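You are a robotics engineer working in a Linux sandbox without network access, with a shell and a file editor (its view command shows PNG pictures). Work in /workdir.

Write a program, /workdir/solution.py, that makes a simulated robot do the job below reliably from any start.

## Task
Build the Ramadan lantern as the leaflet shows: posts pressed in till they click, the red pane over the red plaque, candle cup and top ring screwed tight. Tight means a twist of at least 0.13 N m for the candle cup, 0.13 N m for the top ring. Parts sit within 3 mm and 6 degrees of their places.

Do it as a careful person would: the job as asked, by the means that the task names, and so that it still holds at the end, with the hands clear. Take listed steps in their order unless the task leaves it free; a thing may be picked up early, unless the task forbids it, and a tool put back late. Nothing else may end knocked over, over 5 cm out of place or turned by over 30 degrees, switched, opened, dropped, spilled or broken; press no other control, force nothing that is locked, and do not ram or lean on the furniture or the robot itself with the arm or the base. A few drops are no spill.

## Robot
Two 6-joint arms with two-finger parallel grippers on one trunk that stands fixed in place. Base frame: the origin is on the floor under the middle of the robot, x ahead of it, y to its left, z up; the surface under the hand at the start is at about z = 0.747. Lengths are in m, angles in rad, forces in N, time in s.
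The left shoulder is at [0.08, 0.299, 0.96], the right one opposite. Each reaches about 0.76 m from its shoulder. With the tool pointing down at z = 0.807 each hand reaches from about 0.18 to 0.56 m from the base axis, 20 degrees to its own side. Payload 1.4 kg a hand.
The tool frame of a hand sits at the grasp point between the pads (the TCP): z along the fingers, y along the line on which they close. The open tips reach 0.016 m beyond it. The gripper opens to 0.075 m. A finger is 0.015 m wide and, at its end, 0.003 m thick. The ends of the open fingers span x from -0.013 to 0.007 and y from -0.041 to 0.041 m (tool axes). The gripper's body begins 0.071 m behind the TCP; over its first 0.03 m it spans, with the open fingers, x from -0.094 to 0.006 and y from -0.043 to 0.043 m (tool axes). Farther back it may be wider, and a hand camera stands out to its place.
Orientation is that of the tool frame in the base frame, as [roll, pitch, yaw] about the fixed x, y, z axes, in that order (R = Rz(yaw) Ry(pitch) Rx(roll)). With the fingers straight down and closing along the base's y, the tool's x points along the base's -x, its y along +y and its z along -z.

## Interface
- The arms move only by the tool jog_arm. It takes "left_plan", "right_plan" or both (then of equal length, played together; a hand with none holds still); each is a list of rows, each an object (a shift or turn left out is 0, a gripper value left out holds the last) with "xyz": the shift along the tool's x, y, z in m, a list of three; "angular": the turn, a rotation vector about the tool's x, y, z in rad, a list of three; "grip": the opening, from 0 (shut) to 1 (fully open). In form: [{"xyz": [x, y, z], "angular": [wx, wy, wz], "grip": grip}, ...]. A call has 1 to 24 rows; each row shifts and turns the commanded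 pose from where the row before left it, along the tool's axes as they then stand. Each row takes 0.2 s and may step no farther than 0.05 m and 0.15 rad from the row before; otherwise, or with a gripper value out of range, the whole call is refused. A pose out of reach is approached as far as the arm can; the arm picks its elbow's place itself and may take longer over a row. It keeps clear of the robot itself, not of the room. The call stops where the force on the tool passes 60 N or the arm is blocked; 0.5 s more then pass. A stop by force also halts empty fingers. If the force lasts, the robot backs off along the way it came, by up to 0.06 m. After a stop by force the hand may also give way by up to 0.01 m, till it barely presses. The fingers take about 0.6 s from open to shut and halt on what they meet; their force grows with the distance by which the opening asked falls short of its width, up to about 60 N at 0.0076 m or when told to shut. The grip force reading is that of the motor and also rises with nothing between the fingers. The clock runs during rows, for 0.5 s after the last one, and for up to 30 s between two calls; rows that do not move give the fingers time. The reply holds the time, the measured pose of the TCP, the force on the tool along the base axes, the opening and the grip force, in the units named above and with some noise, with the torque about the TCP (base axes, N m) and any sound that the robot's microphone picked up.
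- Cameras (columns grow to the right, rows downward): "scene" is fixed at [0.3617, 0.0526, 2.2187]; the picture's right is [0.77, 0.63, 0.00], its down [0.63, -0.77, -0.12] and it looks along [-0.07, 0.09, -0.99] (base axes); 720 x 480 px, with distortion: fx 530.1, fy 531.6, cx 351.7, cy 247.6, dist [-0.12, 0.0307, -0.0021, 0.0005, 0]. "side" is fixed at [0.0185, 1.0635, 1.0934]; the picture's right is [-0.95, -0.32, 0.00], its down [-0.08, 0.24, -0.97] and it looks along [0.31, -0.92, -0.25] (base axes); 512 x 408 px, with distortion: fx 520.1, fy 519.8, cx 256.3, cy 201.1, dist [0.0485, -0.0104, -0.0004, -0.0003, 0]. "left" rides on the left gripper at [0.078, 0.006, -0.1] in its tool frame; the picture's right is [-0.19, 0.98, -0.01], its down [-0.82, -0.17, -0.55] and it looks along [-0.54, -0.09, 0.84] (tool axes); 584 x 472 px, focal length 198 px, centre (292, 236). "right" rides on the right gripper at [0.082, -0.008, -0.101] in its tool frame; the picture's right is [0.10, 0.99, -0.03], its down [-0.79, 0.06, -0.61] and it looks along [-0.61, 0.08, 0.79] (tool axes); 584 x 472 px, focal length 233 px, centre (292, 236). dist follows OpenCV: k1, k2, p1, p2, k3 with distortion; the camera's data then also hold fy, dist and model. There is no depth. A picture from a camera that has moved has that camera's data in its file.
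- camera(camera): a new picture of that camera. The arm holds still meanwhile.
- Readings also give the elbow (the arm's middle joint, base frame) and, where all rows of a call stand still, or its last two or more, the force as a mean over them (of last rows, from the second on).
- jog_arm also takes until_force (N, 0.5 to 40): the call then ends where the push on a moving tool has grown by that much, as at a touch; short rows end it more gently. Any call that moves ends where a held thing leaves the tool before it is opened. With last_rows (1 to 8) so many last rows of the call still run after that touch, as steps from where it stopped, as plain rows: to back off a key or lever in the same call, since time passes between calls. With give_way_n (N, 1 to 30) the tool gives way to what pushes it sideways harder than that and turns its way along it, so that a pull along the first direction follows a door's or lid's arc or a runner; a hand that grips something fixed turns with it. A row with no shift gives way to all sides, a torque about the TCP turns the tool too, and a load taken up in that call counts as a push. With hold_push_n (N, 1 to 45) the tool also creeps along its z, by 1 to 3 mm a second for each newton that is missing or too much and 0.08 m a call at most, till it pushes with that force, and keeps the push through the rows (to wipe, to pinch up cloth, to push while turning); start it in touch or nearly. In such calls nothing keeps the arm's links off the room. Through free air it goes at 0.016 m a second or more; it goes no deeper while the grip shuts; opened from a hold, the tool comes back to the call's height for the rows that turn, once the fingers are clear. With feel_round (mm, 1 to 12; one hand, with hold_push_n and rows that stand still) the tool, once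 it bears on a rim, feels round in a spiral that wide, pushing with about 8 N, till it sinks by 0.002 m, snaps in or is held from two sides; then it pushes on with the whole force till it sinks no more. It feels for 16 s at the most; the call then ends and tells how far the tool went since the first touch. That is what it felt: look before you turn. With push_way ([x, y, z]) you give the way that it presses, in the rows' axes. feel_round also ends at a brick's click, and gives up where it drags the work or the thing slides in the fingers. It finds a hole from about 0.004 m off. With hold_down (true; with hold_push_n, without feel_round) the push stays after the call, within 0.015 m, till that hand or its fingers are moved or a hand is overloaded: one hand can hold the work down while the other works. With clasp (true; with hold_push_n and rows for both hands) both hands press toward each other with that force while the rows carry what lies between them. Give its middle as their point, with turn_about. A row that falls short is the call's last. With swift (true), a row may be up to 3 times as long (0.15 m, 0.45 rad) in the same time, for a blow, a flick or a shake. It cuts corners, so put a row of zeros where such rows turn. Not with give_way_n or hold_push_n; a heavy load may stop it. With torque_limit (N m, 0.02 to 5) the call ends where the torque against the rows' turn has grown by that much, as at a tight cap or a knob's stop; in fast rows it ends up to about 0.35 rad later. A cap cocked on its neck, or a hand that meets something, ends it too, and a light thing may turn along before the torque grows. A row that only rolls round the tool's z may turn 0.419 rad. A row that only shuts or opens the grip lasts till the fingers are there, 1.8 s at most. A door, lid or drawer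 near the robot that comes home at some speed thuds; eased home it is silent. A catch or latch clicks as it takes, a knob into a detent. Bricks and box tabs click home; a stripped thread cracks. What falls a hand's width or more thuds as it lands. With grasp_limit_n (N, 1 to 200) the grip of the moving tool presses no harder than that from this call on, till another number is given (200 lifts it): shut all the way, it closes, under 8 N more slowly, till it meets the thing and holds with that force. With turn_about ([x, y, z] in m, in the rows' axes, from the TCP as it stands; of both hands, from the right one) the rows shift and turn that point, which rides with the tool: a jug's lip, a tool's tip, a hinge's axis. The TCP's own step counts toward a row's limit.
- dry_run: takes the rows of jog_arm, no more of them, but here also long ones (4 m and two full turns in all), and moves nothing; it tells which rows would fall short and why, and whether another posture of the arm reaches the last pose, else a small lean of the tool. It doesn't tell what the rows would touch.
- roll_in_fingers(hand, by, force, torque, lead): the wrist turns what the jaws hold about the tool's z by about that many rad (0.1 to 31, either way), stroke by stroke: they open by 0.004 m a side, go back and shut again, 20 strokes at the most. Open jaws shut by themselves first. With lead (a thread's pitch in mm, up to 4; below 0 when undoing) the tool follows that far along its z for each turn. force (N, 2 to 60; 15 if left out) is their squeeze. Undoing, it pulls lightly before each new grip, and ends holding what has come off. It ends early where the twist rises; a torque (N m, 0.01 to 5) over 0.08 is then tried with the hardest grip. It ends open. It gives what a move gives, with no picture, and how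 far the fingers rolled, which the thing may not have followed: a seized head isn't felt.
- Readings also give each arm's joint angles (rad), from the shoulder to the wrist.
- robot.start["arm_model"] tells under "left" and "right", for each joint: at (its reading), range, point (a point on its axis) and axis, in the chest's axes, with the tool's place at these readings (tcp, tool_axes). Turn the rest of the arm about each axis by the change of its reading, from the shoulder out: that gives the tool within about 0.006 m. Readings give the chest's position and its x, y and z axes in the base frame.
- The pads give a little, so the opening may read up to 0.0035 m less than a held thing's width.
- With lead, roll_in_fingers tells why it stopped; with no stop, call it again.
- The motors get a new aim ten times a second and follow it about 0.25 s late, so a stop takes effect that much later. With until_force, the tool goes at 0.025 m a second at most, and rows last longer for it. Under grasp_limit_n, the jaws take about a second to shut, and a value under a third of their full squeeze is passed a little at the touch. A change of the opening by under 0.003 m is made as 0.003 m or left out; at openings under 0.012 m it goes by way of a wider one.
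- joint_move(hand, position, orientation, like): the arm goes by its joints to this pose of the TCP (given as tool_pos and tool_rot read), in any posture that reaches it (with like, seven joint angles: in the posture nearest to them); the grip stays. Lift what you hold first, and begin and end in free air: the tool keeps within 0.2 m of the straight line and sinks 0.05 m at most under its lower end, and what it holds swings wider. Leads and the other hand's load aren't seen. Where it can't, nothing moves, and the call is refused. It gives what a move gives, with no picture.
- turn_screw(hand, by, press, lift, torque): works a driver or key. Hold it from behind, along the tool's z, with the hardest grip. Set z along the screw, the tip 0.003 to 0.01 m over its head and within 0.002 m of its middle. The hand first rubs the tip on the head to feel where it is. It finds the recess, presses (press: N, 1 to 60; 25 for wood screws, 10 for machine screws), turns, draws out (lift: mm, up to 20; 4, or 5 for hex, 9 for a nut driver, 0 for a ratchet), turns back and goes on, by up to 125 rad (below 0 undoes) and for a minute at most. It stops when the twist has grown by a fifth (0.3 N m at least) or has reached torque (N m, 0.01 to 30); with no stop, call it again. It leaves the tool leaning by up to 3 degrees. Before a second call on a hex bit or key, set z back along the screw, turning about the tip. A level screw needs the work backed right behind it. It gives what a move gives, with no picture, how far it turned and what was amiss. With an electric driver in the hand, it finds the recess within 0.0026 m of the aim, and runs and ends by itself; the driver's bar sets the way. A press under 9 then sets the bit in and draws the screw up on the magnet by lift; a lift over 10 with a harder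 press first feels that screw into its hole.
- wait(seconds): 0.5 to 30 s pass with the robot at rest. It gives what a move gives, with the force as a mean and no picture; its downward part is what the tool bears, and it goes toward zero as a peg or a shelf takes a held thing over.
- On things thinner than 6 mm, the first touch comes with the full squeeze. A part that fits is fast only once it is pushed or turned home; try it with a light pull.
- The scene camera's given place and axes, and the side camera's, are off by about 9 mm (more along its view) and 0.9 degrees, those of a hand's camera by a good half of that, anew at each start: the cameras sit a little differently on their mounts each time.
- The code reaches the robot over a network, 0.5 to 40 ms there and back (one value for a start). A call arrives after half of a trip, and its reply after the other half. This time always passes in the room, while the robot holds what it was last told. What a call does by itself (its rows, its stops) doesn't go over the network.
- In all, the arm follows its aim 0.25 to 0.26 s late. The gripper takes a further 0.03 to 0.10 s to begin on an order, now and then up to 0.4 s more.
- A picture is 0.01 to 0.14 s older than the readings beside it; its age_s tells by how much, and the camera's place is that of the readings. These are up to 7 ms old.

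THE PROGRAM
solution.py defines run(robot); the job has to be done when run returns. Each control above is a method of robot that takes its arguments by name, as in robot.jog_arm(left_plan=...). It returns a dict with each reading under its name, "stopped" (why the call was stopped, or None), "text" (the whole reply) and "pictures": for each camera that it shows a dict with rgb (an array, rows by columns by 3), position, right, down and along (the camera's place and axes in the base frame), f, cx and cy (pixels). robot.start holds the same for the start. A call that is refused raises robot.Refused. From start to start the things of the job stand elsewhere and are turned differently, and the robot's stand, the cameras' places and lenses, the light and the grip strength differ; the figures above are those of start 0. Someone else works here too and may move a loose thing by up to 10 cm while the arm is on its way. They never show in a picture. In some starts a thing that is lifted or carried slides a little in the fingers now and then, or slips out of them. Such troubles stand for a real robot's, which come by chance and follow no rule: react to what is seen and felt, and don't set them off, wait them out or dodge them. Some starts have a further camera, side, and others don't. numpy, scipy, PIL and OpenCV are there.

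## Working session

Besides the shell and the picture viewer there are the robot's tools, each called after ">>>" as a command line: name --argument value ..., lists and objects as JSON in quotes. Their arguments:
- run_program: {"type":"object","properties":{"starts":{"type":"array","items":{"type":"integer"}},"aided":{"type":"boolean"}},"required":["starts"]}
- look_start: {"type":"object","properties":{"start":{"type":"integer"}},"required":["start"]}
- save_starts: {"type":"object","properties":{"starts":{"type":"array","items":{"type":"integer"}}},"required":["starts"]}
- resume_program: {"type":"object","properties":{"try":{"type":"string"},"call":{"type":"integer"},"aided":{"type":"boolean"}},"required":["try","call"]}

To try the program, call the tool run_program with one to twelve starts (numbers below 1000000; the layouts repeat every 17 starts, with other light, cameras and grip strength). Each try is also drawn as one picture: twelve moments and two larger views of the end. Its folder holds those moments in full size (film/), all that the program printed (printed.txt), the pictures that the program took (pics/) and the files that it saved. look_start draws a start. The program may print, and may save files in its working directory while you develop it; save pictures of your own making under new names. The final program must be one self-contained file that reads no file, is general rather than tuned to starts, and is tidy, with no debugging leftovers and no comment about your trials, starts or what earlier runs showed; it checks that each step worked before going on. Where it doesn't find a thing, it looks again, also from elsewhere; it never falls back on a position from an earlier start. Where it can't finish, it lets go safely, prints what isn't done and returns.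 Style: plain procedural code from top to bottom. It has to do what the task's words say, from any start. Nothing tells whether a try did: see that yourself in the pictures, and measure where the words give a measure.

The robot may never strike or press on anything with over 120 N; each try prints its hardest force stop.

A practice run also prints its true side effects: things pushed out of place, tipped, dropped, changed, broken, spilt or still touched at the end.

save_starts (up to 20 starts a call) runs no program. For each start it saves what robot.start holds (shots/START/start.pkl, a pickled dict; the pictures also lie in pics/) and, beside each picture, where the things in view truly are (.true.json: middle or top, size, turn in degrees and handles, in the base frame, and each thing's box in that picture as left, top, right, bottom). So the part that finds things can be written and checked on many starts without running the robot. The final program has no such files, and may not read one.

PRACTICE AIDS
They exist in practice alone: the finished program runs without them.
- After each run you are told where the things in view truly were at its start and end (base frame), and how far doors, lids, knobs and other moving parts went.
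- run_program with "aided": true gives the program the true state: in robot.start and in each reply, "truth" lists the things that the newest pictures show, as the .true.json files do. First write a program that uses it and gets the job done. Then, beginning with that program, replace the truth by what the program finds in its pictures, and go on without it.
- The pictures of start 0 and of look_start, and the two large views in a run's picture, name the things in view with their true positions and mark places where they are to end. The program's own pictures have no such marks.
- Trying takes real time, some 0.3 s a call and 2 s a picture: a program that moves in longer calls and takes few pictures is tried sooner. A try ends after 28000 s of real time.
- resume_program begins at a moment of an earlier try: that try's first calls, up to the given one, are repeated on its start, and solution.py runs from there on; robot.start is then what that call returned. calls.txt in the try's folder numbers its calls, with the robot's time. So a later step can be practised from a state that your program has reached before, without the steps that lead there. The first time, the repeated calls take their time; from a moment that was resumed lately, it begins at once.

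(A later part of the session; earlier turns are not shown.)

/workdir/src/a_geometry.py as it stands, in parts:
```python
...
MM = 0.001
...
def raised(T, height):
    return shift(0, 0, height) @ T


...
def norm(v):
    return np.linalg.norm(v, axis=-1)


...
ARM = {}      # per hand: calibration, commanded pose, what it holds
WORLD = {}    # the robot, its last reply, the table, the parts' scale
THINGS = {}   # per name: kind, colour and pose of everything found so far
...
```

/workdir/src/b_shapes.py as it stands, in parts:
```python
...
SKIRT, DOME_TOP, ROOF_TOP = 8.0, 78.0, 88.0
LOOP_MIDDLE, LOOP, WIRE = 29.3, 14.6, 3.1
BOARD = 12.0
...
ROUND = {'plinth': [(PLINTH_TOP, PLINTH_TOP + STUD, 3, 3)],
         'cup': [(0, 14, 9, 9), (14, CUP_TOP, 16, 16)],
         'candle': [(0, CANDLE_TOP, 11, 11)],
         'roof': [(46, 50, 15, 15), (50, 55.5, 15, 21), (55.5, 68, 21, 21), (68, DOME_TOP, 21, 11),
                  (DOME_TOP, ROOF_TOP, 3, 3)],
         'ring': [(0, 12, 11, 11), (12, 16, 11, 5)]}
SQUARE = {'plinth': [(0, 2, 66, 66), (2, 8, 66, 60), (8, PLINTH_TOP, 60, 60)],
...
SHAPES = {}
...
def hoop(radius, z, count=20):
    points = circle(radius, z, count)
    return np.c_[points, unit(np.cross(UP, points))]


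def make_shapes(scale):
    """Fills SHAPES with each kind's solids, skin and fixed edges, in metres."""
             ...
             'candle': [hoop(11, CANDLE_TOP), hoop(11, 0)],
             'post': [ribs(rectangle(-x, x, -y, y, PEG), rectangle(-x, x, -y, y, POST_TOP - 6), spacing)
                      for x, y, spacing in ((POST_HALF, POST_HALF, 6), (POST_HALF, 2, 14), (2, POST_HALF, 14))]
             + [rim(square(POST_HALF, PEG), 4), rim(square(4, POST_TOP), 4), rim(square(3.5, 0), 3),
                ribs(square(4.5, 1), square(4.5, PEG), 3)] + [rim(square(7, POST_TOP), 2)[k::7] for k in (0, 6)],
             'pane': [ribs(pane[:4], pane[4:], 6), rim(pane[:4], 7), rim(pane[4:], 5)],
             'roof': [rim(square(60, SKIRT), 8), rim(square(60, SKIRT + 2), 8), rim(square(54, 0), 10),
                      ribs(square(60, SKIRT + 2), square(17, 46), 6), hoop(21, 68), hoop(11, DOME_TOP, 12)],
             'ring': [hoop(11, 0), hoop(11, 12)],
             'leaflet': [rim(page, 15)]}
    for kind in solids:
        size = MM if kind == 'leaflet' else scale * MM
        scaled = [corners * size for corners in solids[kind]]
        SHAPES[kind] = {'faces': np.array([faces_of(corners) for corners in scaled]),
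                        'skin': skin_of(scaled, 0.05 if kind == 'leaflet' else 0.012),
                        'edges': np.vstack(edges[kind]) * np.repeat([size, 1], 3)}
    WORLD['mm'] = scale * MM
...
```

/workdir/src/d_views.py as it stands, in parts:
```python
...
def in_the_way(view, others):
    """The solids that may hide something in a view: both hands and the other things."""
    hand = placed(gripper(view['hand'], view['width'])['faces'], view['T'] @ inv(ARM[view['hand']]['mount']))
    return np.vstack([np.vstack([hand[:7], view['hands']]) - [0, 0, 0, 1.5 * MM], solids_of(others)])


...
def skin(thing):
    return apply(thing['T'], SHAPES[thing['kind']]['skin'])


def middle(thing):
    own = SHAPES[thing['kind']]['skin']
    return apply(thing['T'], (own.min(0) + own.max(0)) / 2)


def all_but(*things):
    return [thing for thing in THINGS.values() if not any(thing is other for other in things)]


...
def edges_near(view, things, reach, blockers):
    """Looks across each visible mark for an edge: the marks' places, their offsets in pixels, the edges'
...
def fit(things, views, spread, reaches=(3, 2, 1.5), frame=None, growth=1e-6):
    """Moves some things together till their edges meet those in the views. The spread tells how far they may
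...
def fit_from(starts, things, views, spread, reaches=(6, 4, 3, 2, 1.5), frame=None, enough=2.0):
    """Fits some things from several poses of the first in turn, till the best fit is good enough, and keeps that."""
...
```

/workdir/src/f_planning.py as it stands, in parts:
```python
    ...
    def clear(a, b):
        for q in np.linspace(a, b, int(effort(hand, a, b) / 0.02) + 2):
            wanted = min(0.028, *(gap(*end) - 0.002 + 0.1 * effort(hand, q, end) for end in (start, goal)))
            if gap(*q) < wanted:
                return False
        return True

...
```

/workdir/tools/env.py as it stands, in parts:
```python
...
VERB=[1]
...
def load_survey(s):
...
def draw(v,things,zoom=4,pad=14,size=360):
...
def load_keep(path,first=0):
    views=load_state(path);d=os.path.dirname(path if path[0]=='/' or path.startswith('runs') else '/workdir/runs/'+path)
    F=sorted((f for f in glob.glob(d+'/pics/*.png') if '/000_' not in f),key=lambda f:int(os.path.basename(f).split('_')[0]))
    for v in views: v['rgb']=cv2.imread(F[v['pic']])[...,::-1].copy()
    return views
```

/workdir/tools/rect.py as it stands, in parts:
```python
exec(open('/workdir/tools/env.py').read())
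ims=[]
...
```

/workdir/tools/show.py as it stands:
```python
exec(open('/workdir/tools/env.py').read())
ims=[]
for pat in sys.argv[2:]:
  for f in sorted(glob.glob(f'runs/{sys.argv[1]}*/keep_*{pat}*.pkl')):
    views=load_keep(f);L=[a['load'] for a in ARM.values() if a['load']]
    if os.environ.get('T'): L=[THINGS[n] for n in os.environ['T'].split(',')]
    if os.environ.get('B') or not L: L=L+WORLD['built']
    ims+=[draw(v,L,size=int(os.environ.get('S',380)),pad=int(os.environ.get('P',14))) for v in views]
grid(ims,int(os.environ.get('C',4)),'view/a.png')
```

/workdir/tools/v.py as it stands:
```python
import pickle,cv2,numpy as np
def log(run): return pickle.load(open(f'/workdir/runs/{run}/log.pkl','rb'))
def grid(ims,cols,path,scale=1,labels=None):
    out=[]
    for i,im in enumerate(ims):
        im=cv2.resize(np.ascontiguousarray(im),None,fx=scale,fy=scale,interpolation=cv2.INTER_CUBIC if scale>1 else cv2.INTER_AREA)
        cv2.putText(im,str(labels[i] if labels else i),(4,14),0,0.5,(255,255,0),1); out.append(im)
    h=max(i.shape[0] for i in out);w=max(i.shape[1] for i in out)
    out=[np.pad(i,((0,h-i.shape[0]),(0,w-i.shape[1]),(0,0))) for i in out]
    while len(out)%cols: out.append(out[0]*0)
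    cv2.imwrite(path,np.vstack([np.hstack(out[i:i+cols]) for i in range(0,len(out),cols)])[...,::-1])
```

View /workdir/view/a.png

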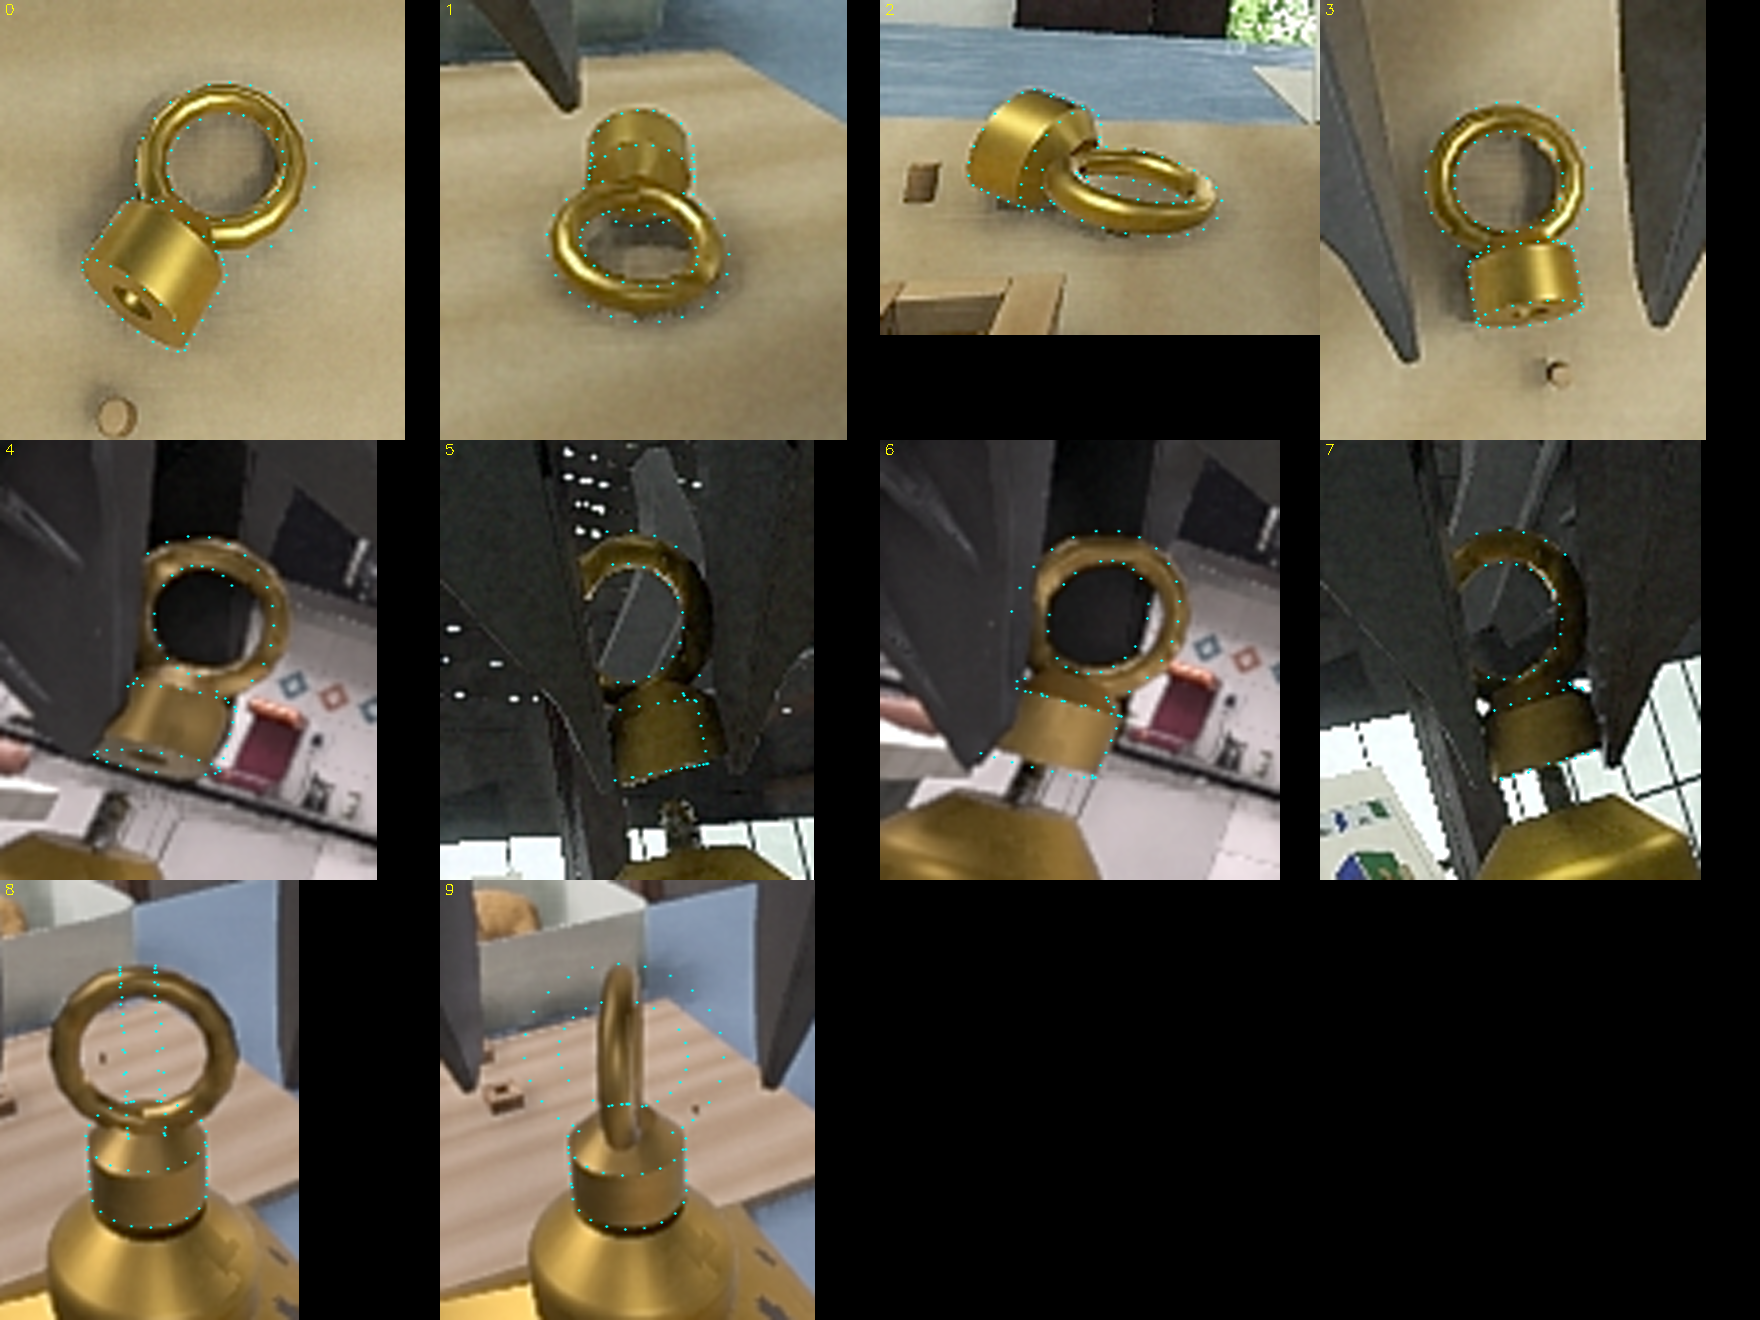

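```bash
cd /workdir && cat > tools/t5.py <<'EOF'
exec(open('/workdir/tools/env.py').read())
from scipy.optimize import minimize
VERB[0]=0
sets=[]
for f in sorted(glob.glob('runs/029*/keep_*closerring.pkl')):
    views=load_keep(f);sets.append((pickle.dumps((dict(ARM),dict(WORLD),dict(THINGS))),views))
def setp(x):
    global LOOP_MIDDLE,LOOP,WIRE
    LOOP_MIDDLE,LOOP,WIRE=x[:3];ROUND['ring']=[(0,x[3],x[4],x[4]),(x[3],x[5],x[4],x[6])]
def score(x,show=False):
    setp(x);tot=0;ims=[]
    for st,views in sets:
        a,w,t=pickle.loads(st);ARM.update(a);WORLD.update(w);THINGS.clear();THINGS.update(t);SHAPES.clear();make_shapes(w['mm']/MM)
        SHAPES['ring']['edges']=np.vstack([hoop(x[4],0),hoop(x[4],x[3])])*np.repeat([w['mm'],1],3)
        th=THINGS['ring'];s=fit([th],views,(4,4,3,10,10,10),(3,2,2,1.5))[0]
        r=0;n=0
        for v in views:
            p,o,stg,_,_=edges_near(v,[th],2,in_the_way(v,all_but(th)));r+=(stg*np.exp(-(o/0.7)**2)).sum();n+=len(o)
        tot+=r/n
        if show: print(s,r/n,th['T'][2,:3],skin(th)[:,2].min()-w['table']);ims+=[draw(v,[th],size=440,pad=20) for v in views]
    if show: grid(ims,3,'view/a.png')
    return tot/len(sets)
x=np.array([29.3,14.6,3.1,12,11,16,5]);print(score(x))
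x=np.array([29,14,2.6,12,11,16,5.]);b=score(x);print(b)
for step in (0.6,0.3,0.15):
  for rep in range(2):
    for i in range(len(x)):
        for d in (step,-step):
            y=x.copy();y[i]+=d;s=score(y)
            if s>b: b,x=s,y;break
  print(b,x,flush=True)
score(x,True)
EOF
time python3 tools/t5.py
```

```text
0.4509465713969916
0.5023535700085513
0.5466054678831948 [29.6 14.   2.6 10.8 10.4 15.4  5.6]
0.5672675728777643 [29.6 14.   2.9 10.8 10.4 15.4  5.9]
0.5698027631018027 [29.6  14.    2.75 10.8  10.4  15.4   5.9 ]
0.7372442272878246 0.6194941548238859 [-0.02  0.96 -0.26] 0.011125476700352688
0.5579924858811616 0.5095634452001336 [-0.09  1.    0.03] 0.00410104264807154
0.6716017135484335 0.5803506892813883 [-0.04  1.    0.04] 0.0036287868227287134
real	0m31.410s
user	0m24.923s
sys	0m2.677s
```

View /workdir/view/a.png

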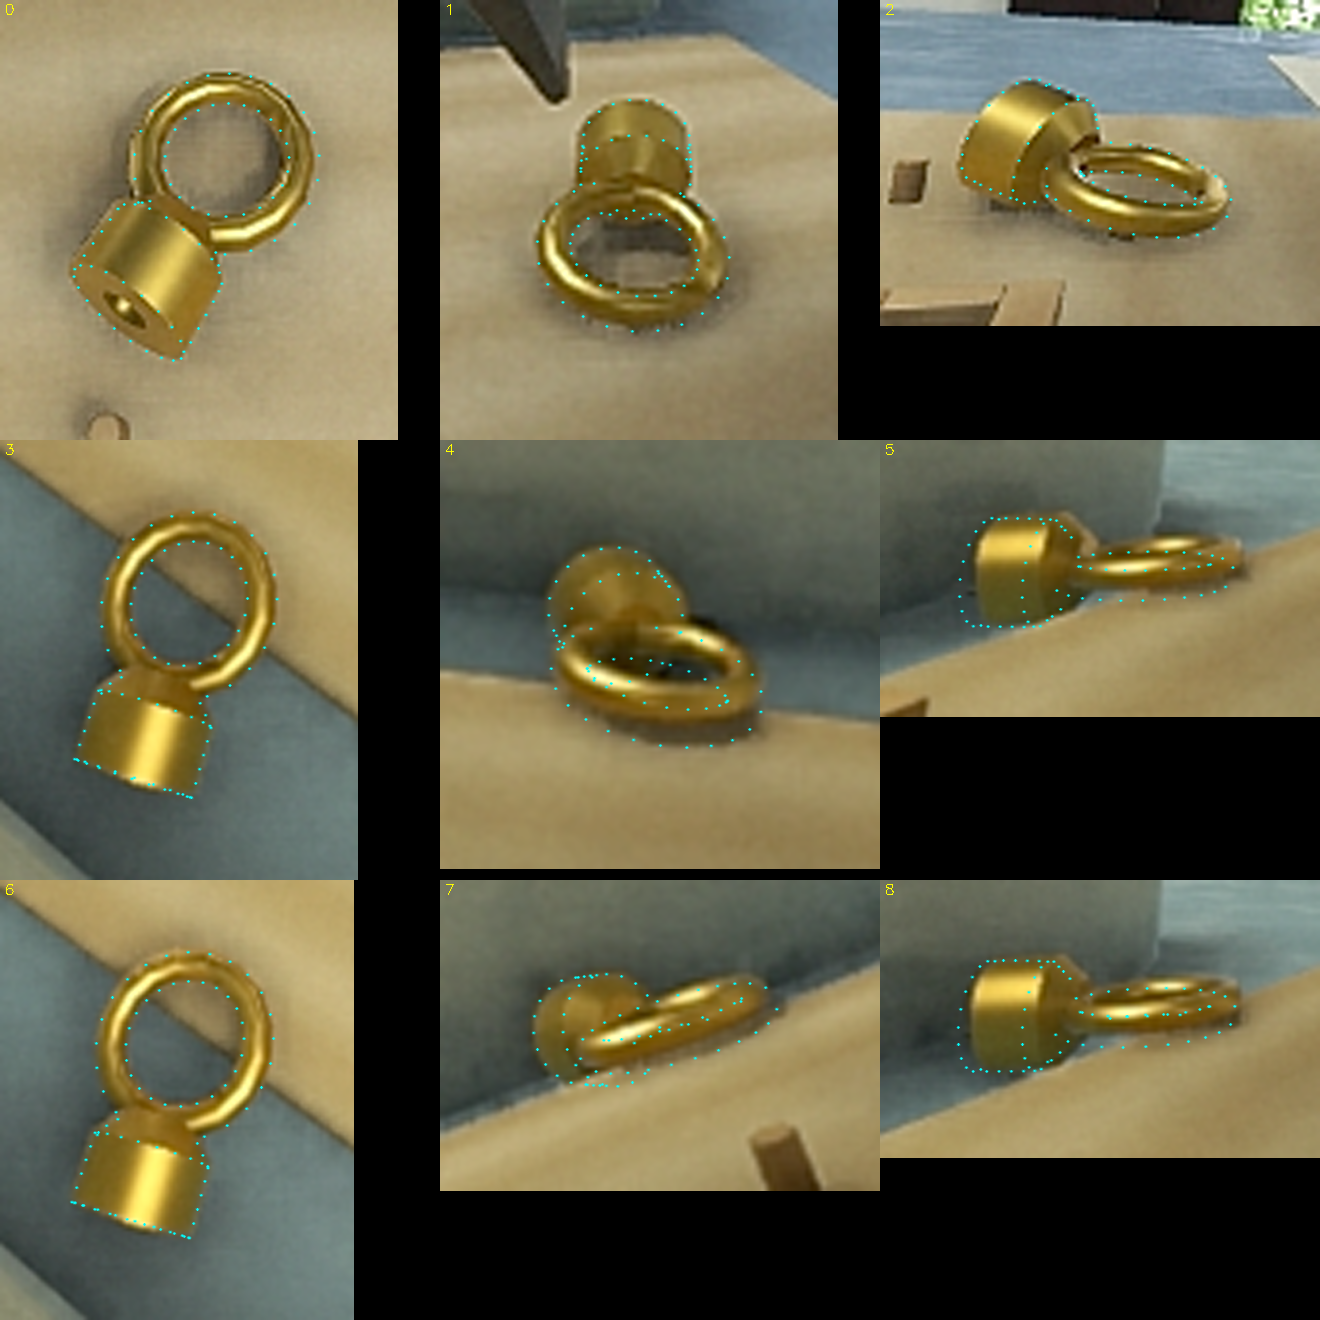

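```bash
cd /workdir && cat > /tmp/a.py <<'EOF'
exec(open('/workdir/tools/env.py').read())
for s in range(17):
    views,th=load_survey(s)
    r=th['ring'][0];p=th['plinth'][0]
    print(s,r, p['size'],p['centre'][2])
EOF
python3 /tmp/a.py | cut -c1-260
```

```text
0 {'name': 'top ring', 'centre': [0.4, 0.588, 0.76], 'size': [0.034, 0.021, 0.044], 'yaw': 19.0, 'tilt': 82, 'foot_top_z': [0.746, 0.774]} [0.124, 0.126, 0.028] 0.761
1 {'name': 'top ring', 'centre': [0.468, 0.441, 0.772], 'size': [0.037, 0.023, 0.048], 'yaw': 129.0, 'tilt': 104, 'foot_top_z': [0.755, 0.789]} [0.136, 0.138, 0.031] 0.767
2 {'name': 'top ring', 'centre': [0.507, 0.298, 0.767], 'size': [0.036, 0.022, 0.048], 'yaw': -34.0, 'tilt': 104, 'foot_top_z': [0.75, 0.784]} [0.134, 0.136, 0.031] 0.762
3 {'name': 'top ring', 'centre': [0.214, 0.575, 0.76], 'size': [0.036, 0.022, 0.047], 'yaw': 82.0, 'tilt': 104, 'foot_top_z': [0.744, 0.777]} [0.132, 0.134, 0.03] 0.756
4 {'name': 'top ring', 'centre': [0.202, 0.617, 0.77], 'size': [0.034, 0.021, 0.044], 'yaw': -74.0, 'tilt': 104, 'foot_top_z': [0.754, 0.785]} [0.125, 0.126, 0.028] 0.765
5 {'name': 'top ring', 'centre': [0.4, 0.257, 0.766], 'size': [0.034, 0.021, 0.044], 'yaw': -13.0, 'tilt': 104, 'foot_top_z': [0.751, 0.781]} [0.123, 0.125, 0.028] 0.762
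6 {'name': 'top ring', 'centre': [0.15, 0.641, 0.772], 'size': [0.037, 0.023, 0.048], 'yaw': -90.0, 'tilt': 104, 'foot_top_z': [0.755, 0.789]} [0.136, 0.138, 0.031] 0.767
7 {'name': 'top ring', 'centre': [0.53, 0.46, 0.767], 'size': [0.037, 0.023, 0.048], 'yaw': -114.0, 'tilt': 104, 'foot_top_z': [0.75, 0.784]} [0.136, 0.138, 0.031] 0.762
8 {'name': 'top ring', 'centre': [0.129, 0.779, 0.771], 'size': [0.037, 0.023, 0.048], 'yaw': 104.0, 'tilt': 84, 'foot_top_z': [0.751, 0.792]} [0.136, 0.138, 0.031] 0.774
9 {'name': 'top ring', 'centre': [0.183, 0.582, 0.776], 'size': [0.036, 0.022, 0.047], 'yaw': -158.0, 'tilt': 104, 'foot_top_z': [0.759, 0.792]} [0.132, 0.134, 0.03] 0.771
10 {'name': 'top ring', 'centre': [0.482, 0.369, 0.777], 'size': [0.037, 0.023, 0.048], 'yaw': -158.0, 'tilt': 104, 'foot_top_z': [0.76, 0.793]} [0.136, 0.138, 0.031] 0.772
11 {'name': 'top ring', 'centre': [0.523, 0.362, 0.776], 'size': [0.037, 0.023, 0.048], 'yaw': 72.0, 'tilt': 104, 'foot_top_z': [0.759, 0.793]} [0.136, 0.138, 0.031] 0.771
12 {'name': 'top ring', 'centre': [0.564, 0.347, 0.778], 'size': [0.034, 0.021, 0.045], 'yaw': -175.0, 'tilt': 104, 'foot_top_z': [0.762, 0.794]} [0.127, 0.128, 0.029] 0.773
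13 {'name': 'top ring', 'centre': [0.452, 0.341, 0.762], 'size': [0.035, 0.021, 0.046], 'yaw': 104.0, 'tilt': 104, 'foot_top_z': [0.746, 0.777]} [0.129, 0.13, 0.029] 0.757
14 {'name': 'top ring', 'centre': [0.52, 0.446, 0.755], 'size': [0.034, 0.021, 0.044], 'yaw': 16.0, 'tilt': 82, 'foot_top_z': [0.741, 0.769]} [0.124, 0.125, 0.028] 0.756
15 {'name': 'top ring', 'centre': [0.309, 0.32, 0.764], 'size': [0.036, 0.022, 0.047], 'yaw': -124.0, 'tilt': 104, 'foot_top_z': [0.748, 0.781]} [0.133, 0.135, 0.03] 0.76
16 {'name': 'top ring', 'centre': [0.517, 0.38, 0.765], 'size': [0.037, 0.023, 0.048], 'yaw': 23.0, 'tilt': 104, 'foot_top_z': [0.748, 0.782]} [0.136, 0.138, 0.031] 0.76
```

```bash
cd /workdir && python3 - <<'EOF'
import re
p='src/b_shapes.py';s=open(p).read()
s=s.replace("LOOP_MIDDLE, LOOP, WIRE = 29.3, 14.6, 3.1","LOOP_MIDDLE, LOOP, WIRE = 29.5, 14.0, 2.8")
s=s.replace("'ring': [(0, 12, 11, 11), (12, 16, 11, 5)]}","'ring': [(0, 11, 10.8, 10.8), (11, 15.5, 10.8, 6)]}")
s=s.replace("'ring': [hoop(11, 0), hoop(11, 12)],","'ring': [hoop(10.8, 0), hoop(10.8, 11)],")
open(p,'w').write(s)
EOF
cat > /tmp/a.py <<'EOF'
exec(open('/workdir/tools/env.py').read())
ims=[]
for f in sorted(glob.glob('runs/029*34/keep_*closerring.pkl')):
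    views=load_keep(f);th=THINGS['ring'];T0=th['T']
    for dz in (-4,-2,0,2,4,6):
        th['T']=raised(T0,dz*MM);s=fit([th],views,(6,6,3,20,20,15),(6,4,3,2,1.5))[0]
        print(dz,round(s,2),(middle(th)-[0,0,WORLD['table']])*1000,th['T'][2,:3])
    s=fit_from([raised(T0,dz*MM) for dz in (-4,0,2,4,6)],[th],views,(6,6,3,20,20,15));ims+=[draw(v,[th],size=400) for v in views]
    for v in views:
        t2=dict(th);THINGS['ring']=t2;s=fit([t2],[v],(3,3,3,.01,.01,.01),(6,4,3,2,1.5))[0];print('  view',v['q'],round(s,2),(t2['T']-th['T'])[:3,3]*1000, norm(v['T'][:3,3]-middle(th)))
grid(ims,3,'view/a.png')
EOF
python3 /tmp/a.py; grep -n "closer ring\|pregrasp\|gripped" runs/029_start34/log.txt | tail -6; ls runs/029_start34/*.txt runs/029_start34/*.json
```

```text
-4 0.36 [390.54 585.64   8.04] [-0.16  0.99 -0.02]
-2 0.58 [389.7  585.76  12.78] [-0.1   0.99  0.04]
0 0.56 [389.72 585.71  12.89] [-0.09  0.99  0.04]
2 0.58 [389.84 585.67  13.03] [-0.15  0.99  0.04]
4 0.56 [389.61 585.39  14.39] [-0.07  0.99  0.12]
6 0.54 [390.15 585.12  15.5 ] [-0.17  0.97  0.18]
  view [ 0.53  0.72  1.49  0.85 -0.08  1.32] 0.7 [-0.41  0.19  1.19] 0.16437568192345497
  view [ 0.59  0.38  2.17 -0.03  0.39 -1.01] 0.51 [-0.09 -1.41  0.56] 0.19474301385864934
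  view [ 0.84  0.29  2.57 -0.65 -0.61  0.18] 0.59 [ 2.65 -0.47 -0.24] 0.20178734314453586
-4 0.44 [390.89 585.29   9.74] [-0.09  0.99  0.06]
-2 0.6 [390.09 585.3   12.73] [-0.04  1.    0.05]
0 0.64 [390.07 585.25  12.81] [-0.03  1.    0.06]
2 0.66 [390.07 584.94  13.64] [-0.05  0.99  0.11]
4 0.59 [391.1  584.46  14.76] [-0.18  0.97  0.17]
6 0.5 [390.16 585.12  15.86] [-0.21  0.97  0.11]
  view [ 0.53  0.72  1.5   0.85 -0.07  1.32] 0.71 [ 0.4   0.03 -1.97] 0.16372494927997788
  view [ 0.37  0.5   2.08  0.32  1.04 -1.08] 0.64 [-0.04  1.21 -0.46] 0.19749658704881004
  view [ 0.84  0.3   2.55 -0.63 -0.61  0.18] 0.75 [ 2.58  0.1  -0.23] 0.19674000920168436
416:#854 closer ring 0.784 [-1.06  0.46  2.62] [2.75 2.62 2.82]
418:#858 pregrasp 0.469 0.685 [ 0.58 -1.03 -0.3 ]
419:#869 gripped 0.021 F [-0.77 -0.29  4.6 ] M [-0.08, 0.04, -0.07] w 0.03
422:#879 closer ring 0.835 [-0.96  0.59  1.52] [ 2.   -4.4   1.72]
424:#883 pregrasp 0.518 0.684 [ 0.17 -0.07 -0.1 ]
425:#889 gripped 0.021 F [1.25 1.02 1.5 ] M [-0.07, -0.03, 0.0] w 0.02
runs/029_start34/calls.txt
runs/029_start34/log.txt
runs/029_start34/printed.txtls: cannot access 'runs/029_start34/*.json': No such file or directory
```

View /workdir/view/a.png

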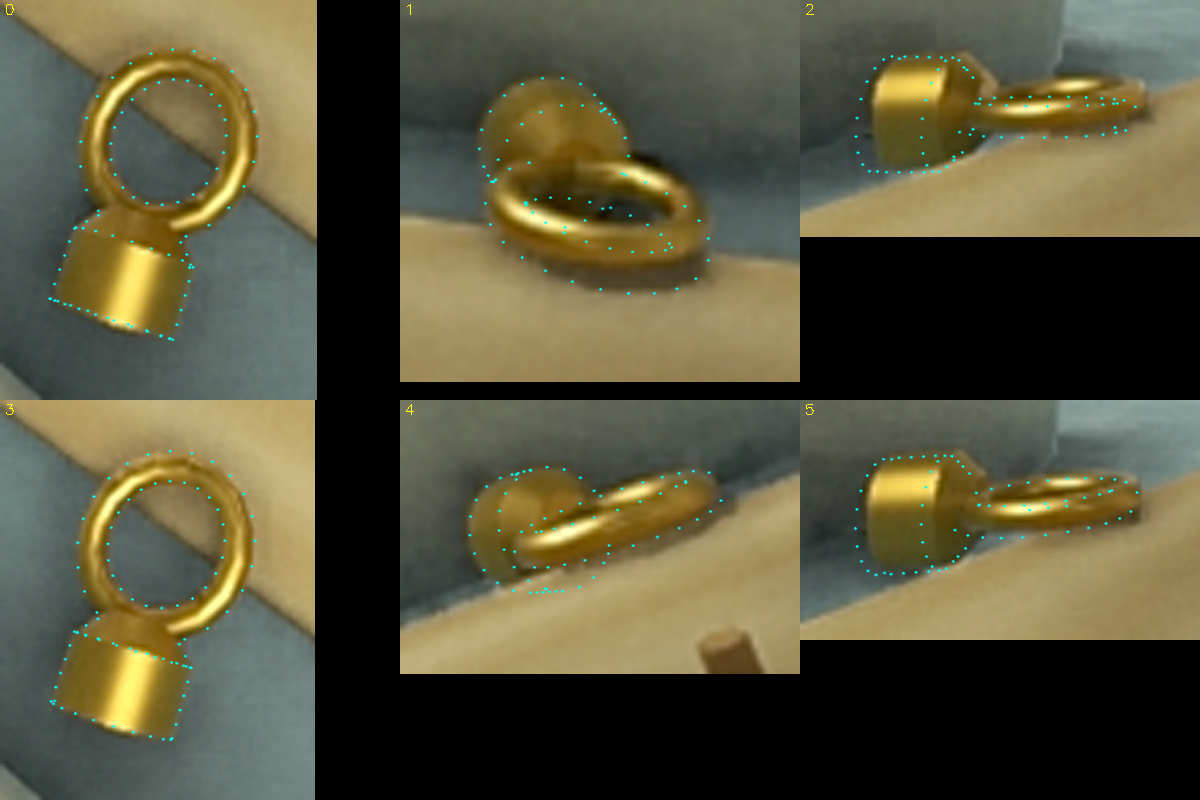

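```bash
cd /workdir && sed -n '856,872p;882,891p' runs/029_start34/calls.txt | cut -c1-250; T=ring S=600 C=2 P=70 python3 tools/show.py 029_start34 0858 0883
```

```text
856 1167.8 s jog_arm
857 1172.9 s jog_arm
858 1173.0 s camera
859 1173.7 s jog_arm
860 1174.5 s jog_arm
861 1175.3 s jog_arm
862 1176.6 s jog_arm
863 1177.4 s jog_arm
864 1178.1 s jog_arm
865 1178.8 s jog_arm
866 1179.6 s jog_arm
867 1180.3 s jog_arm
868 1181.0 s jog_arm
869 1182.0 s jog_arm
870 1183.3 s jog_arm
871 1184.6 s jog_arm
872 1186.3 s jog_arm
882 1214.0 s jog_arm
883 1214.0 s camera
884 1214.8 s jog_arm
885 1215.5 s jog_arm
886 1216.3 s jog_arm
887 1217.6 s jog_arm
888 1218.3 s jog_arm
889 1219.3 s jog_arm
890 1221.4 s jog_arm
891 1223.8 s jog_arm
```

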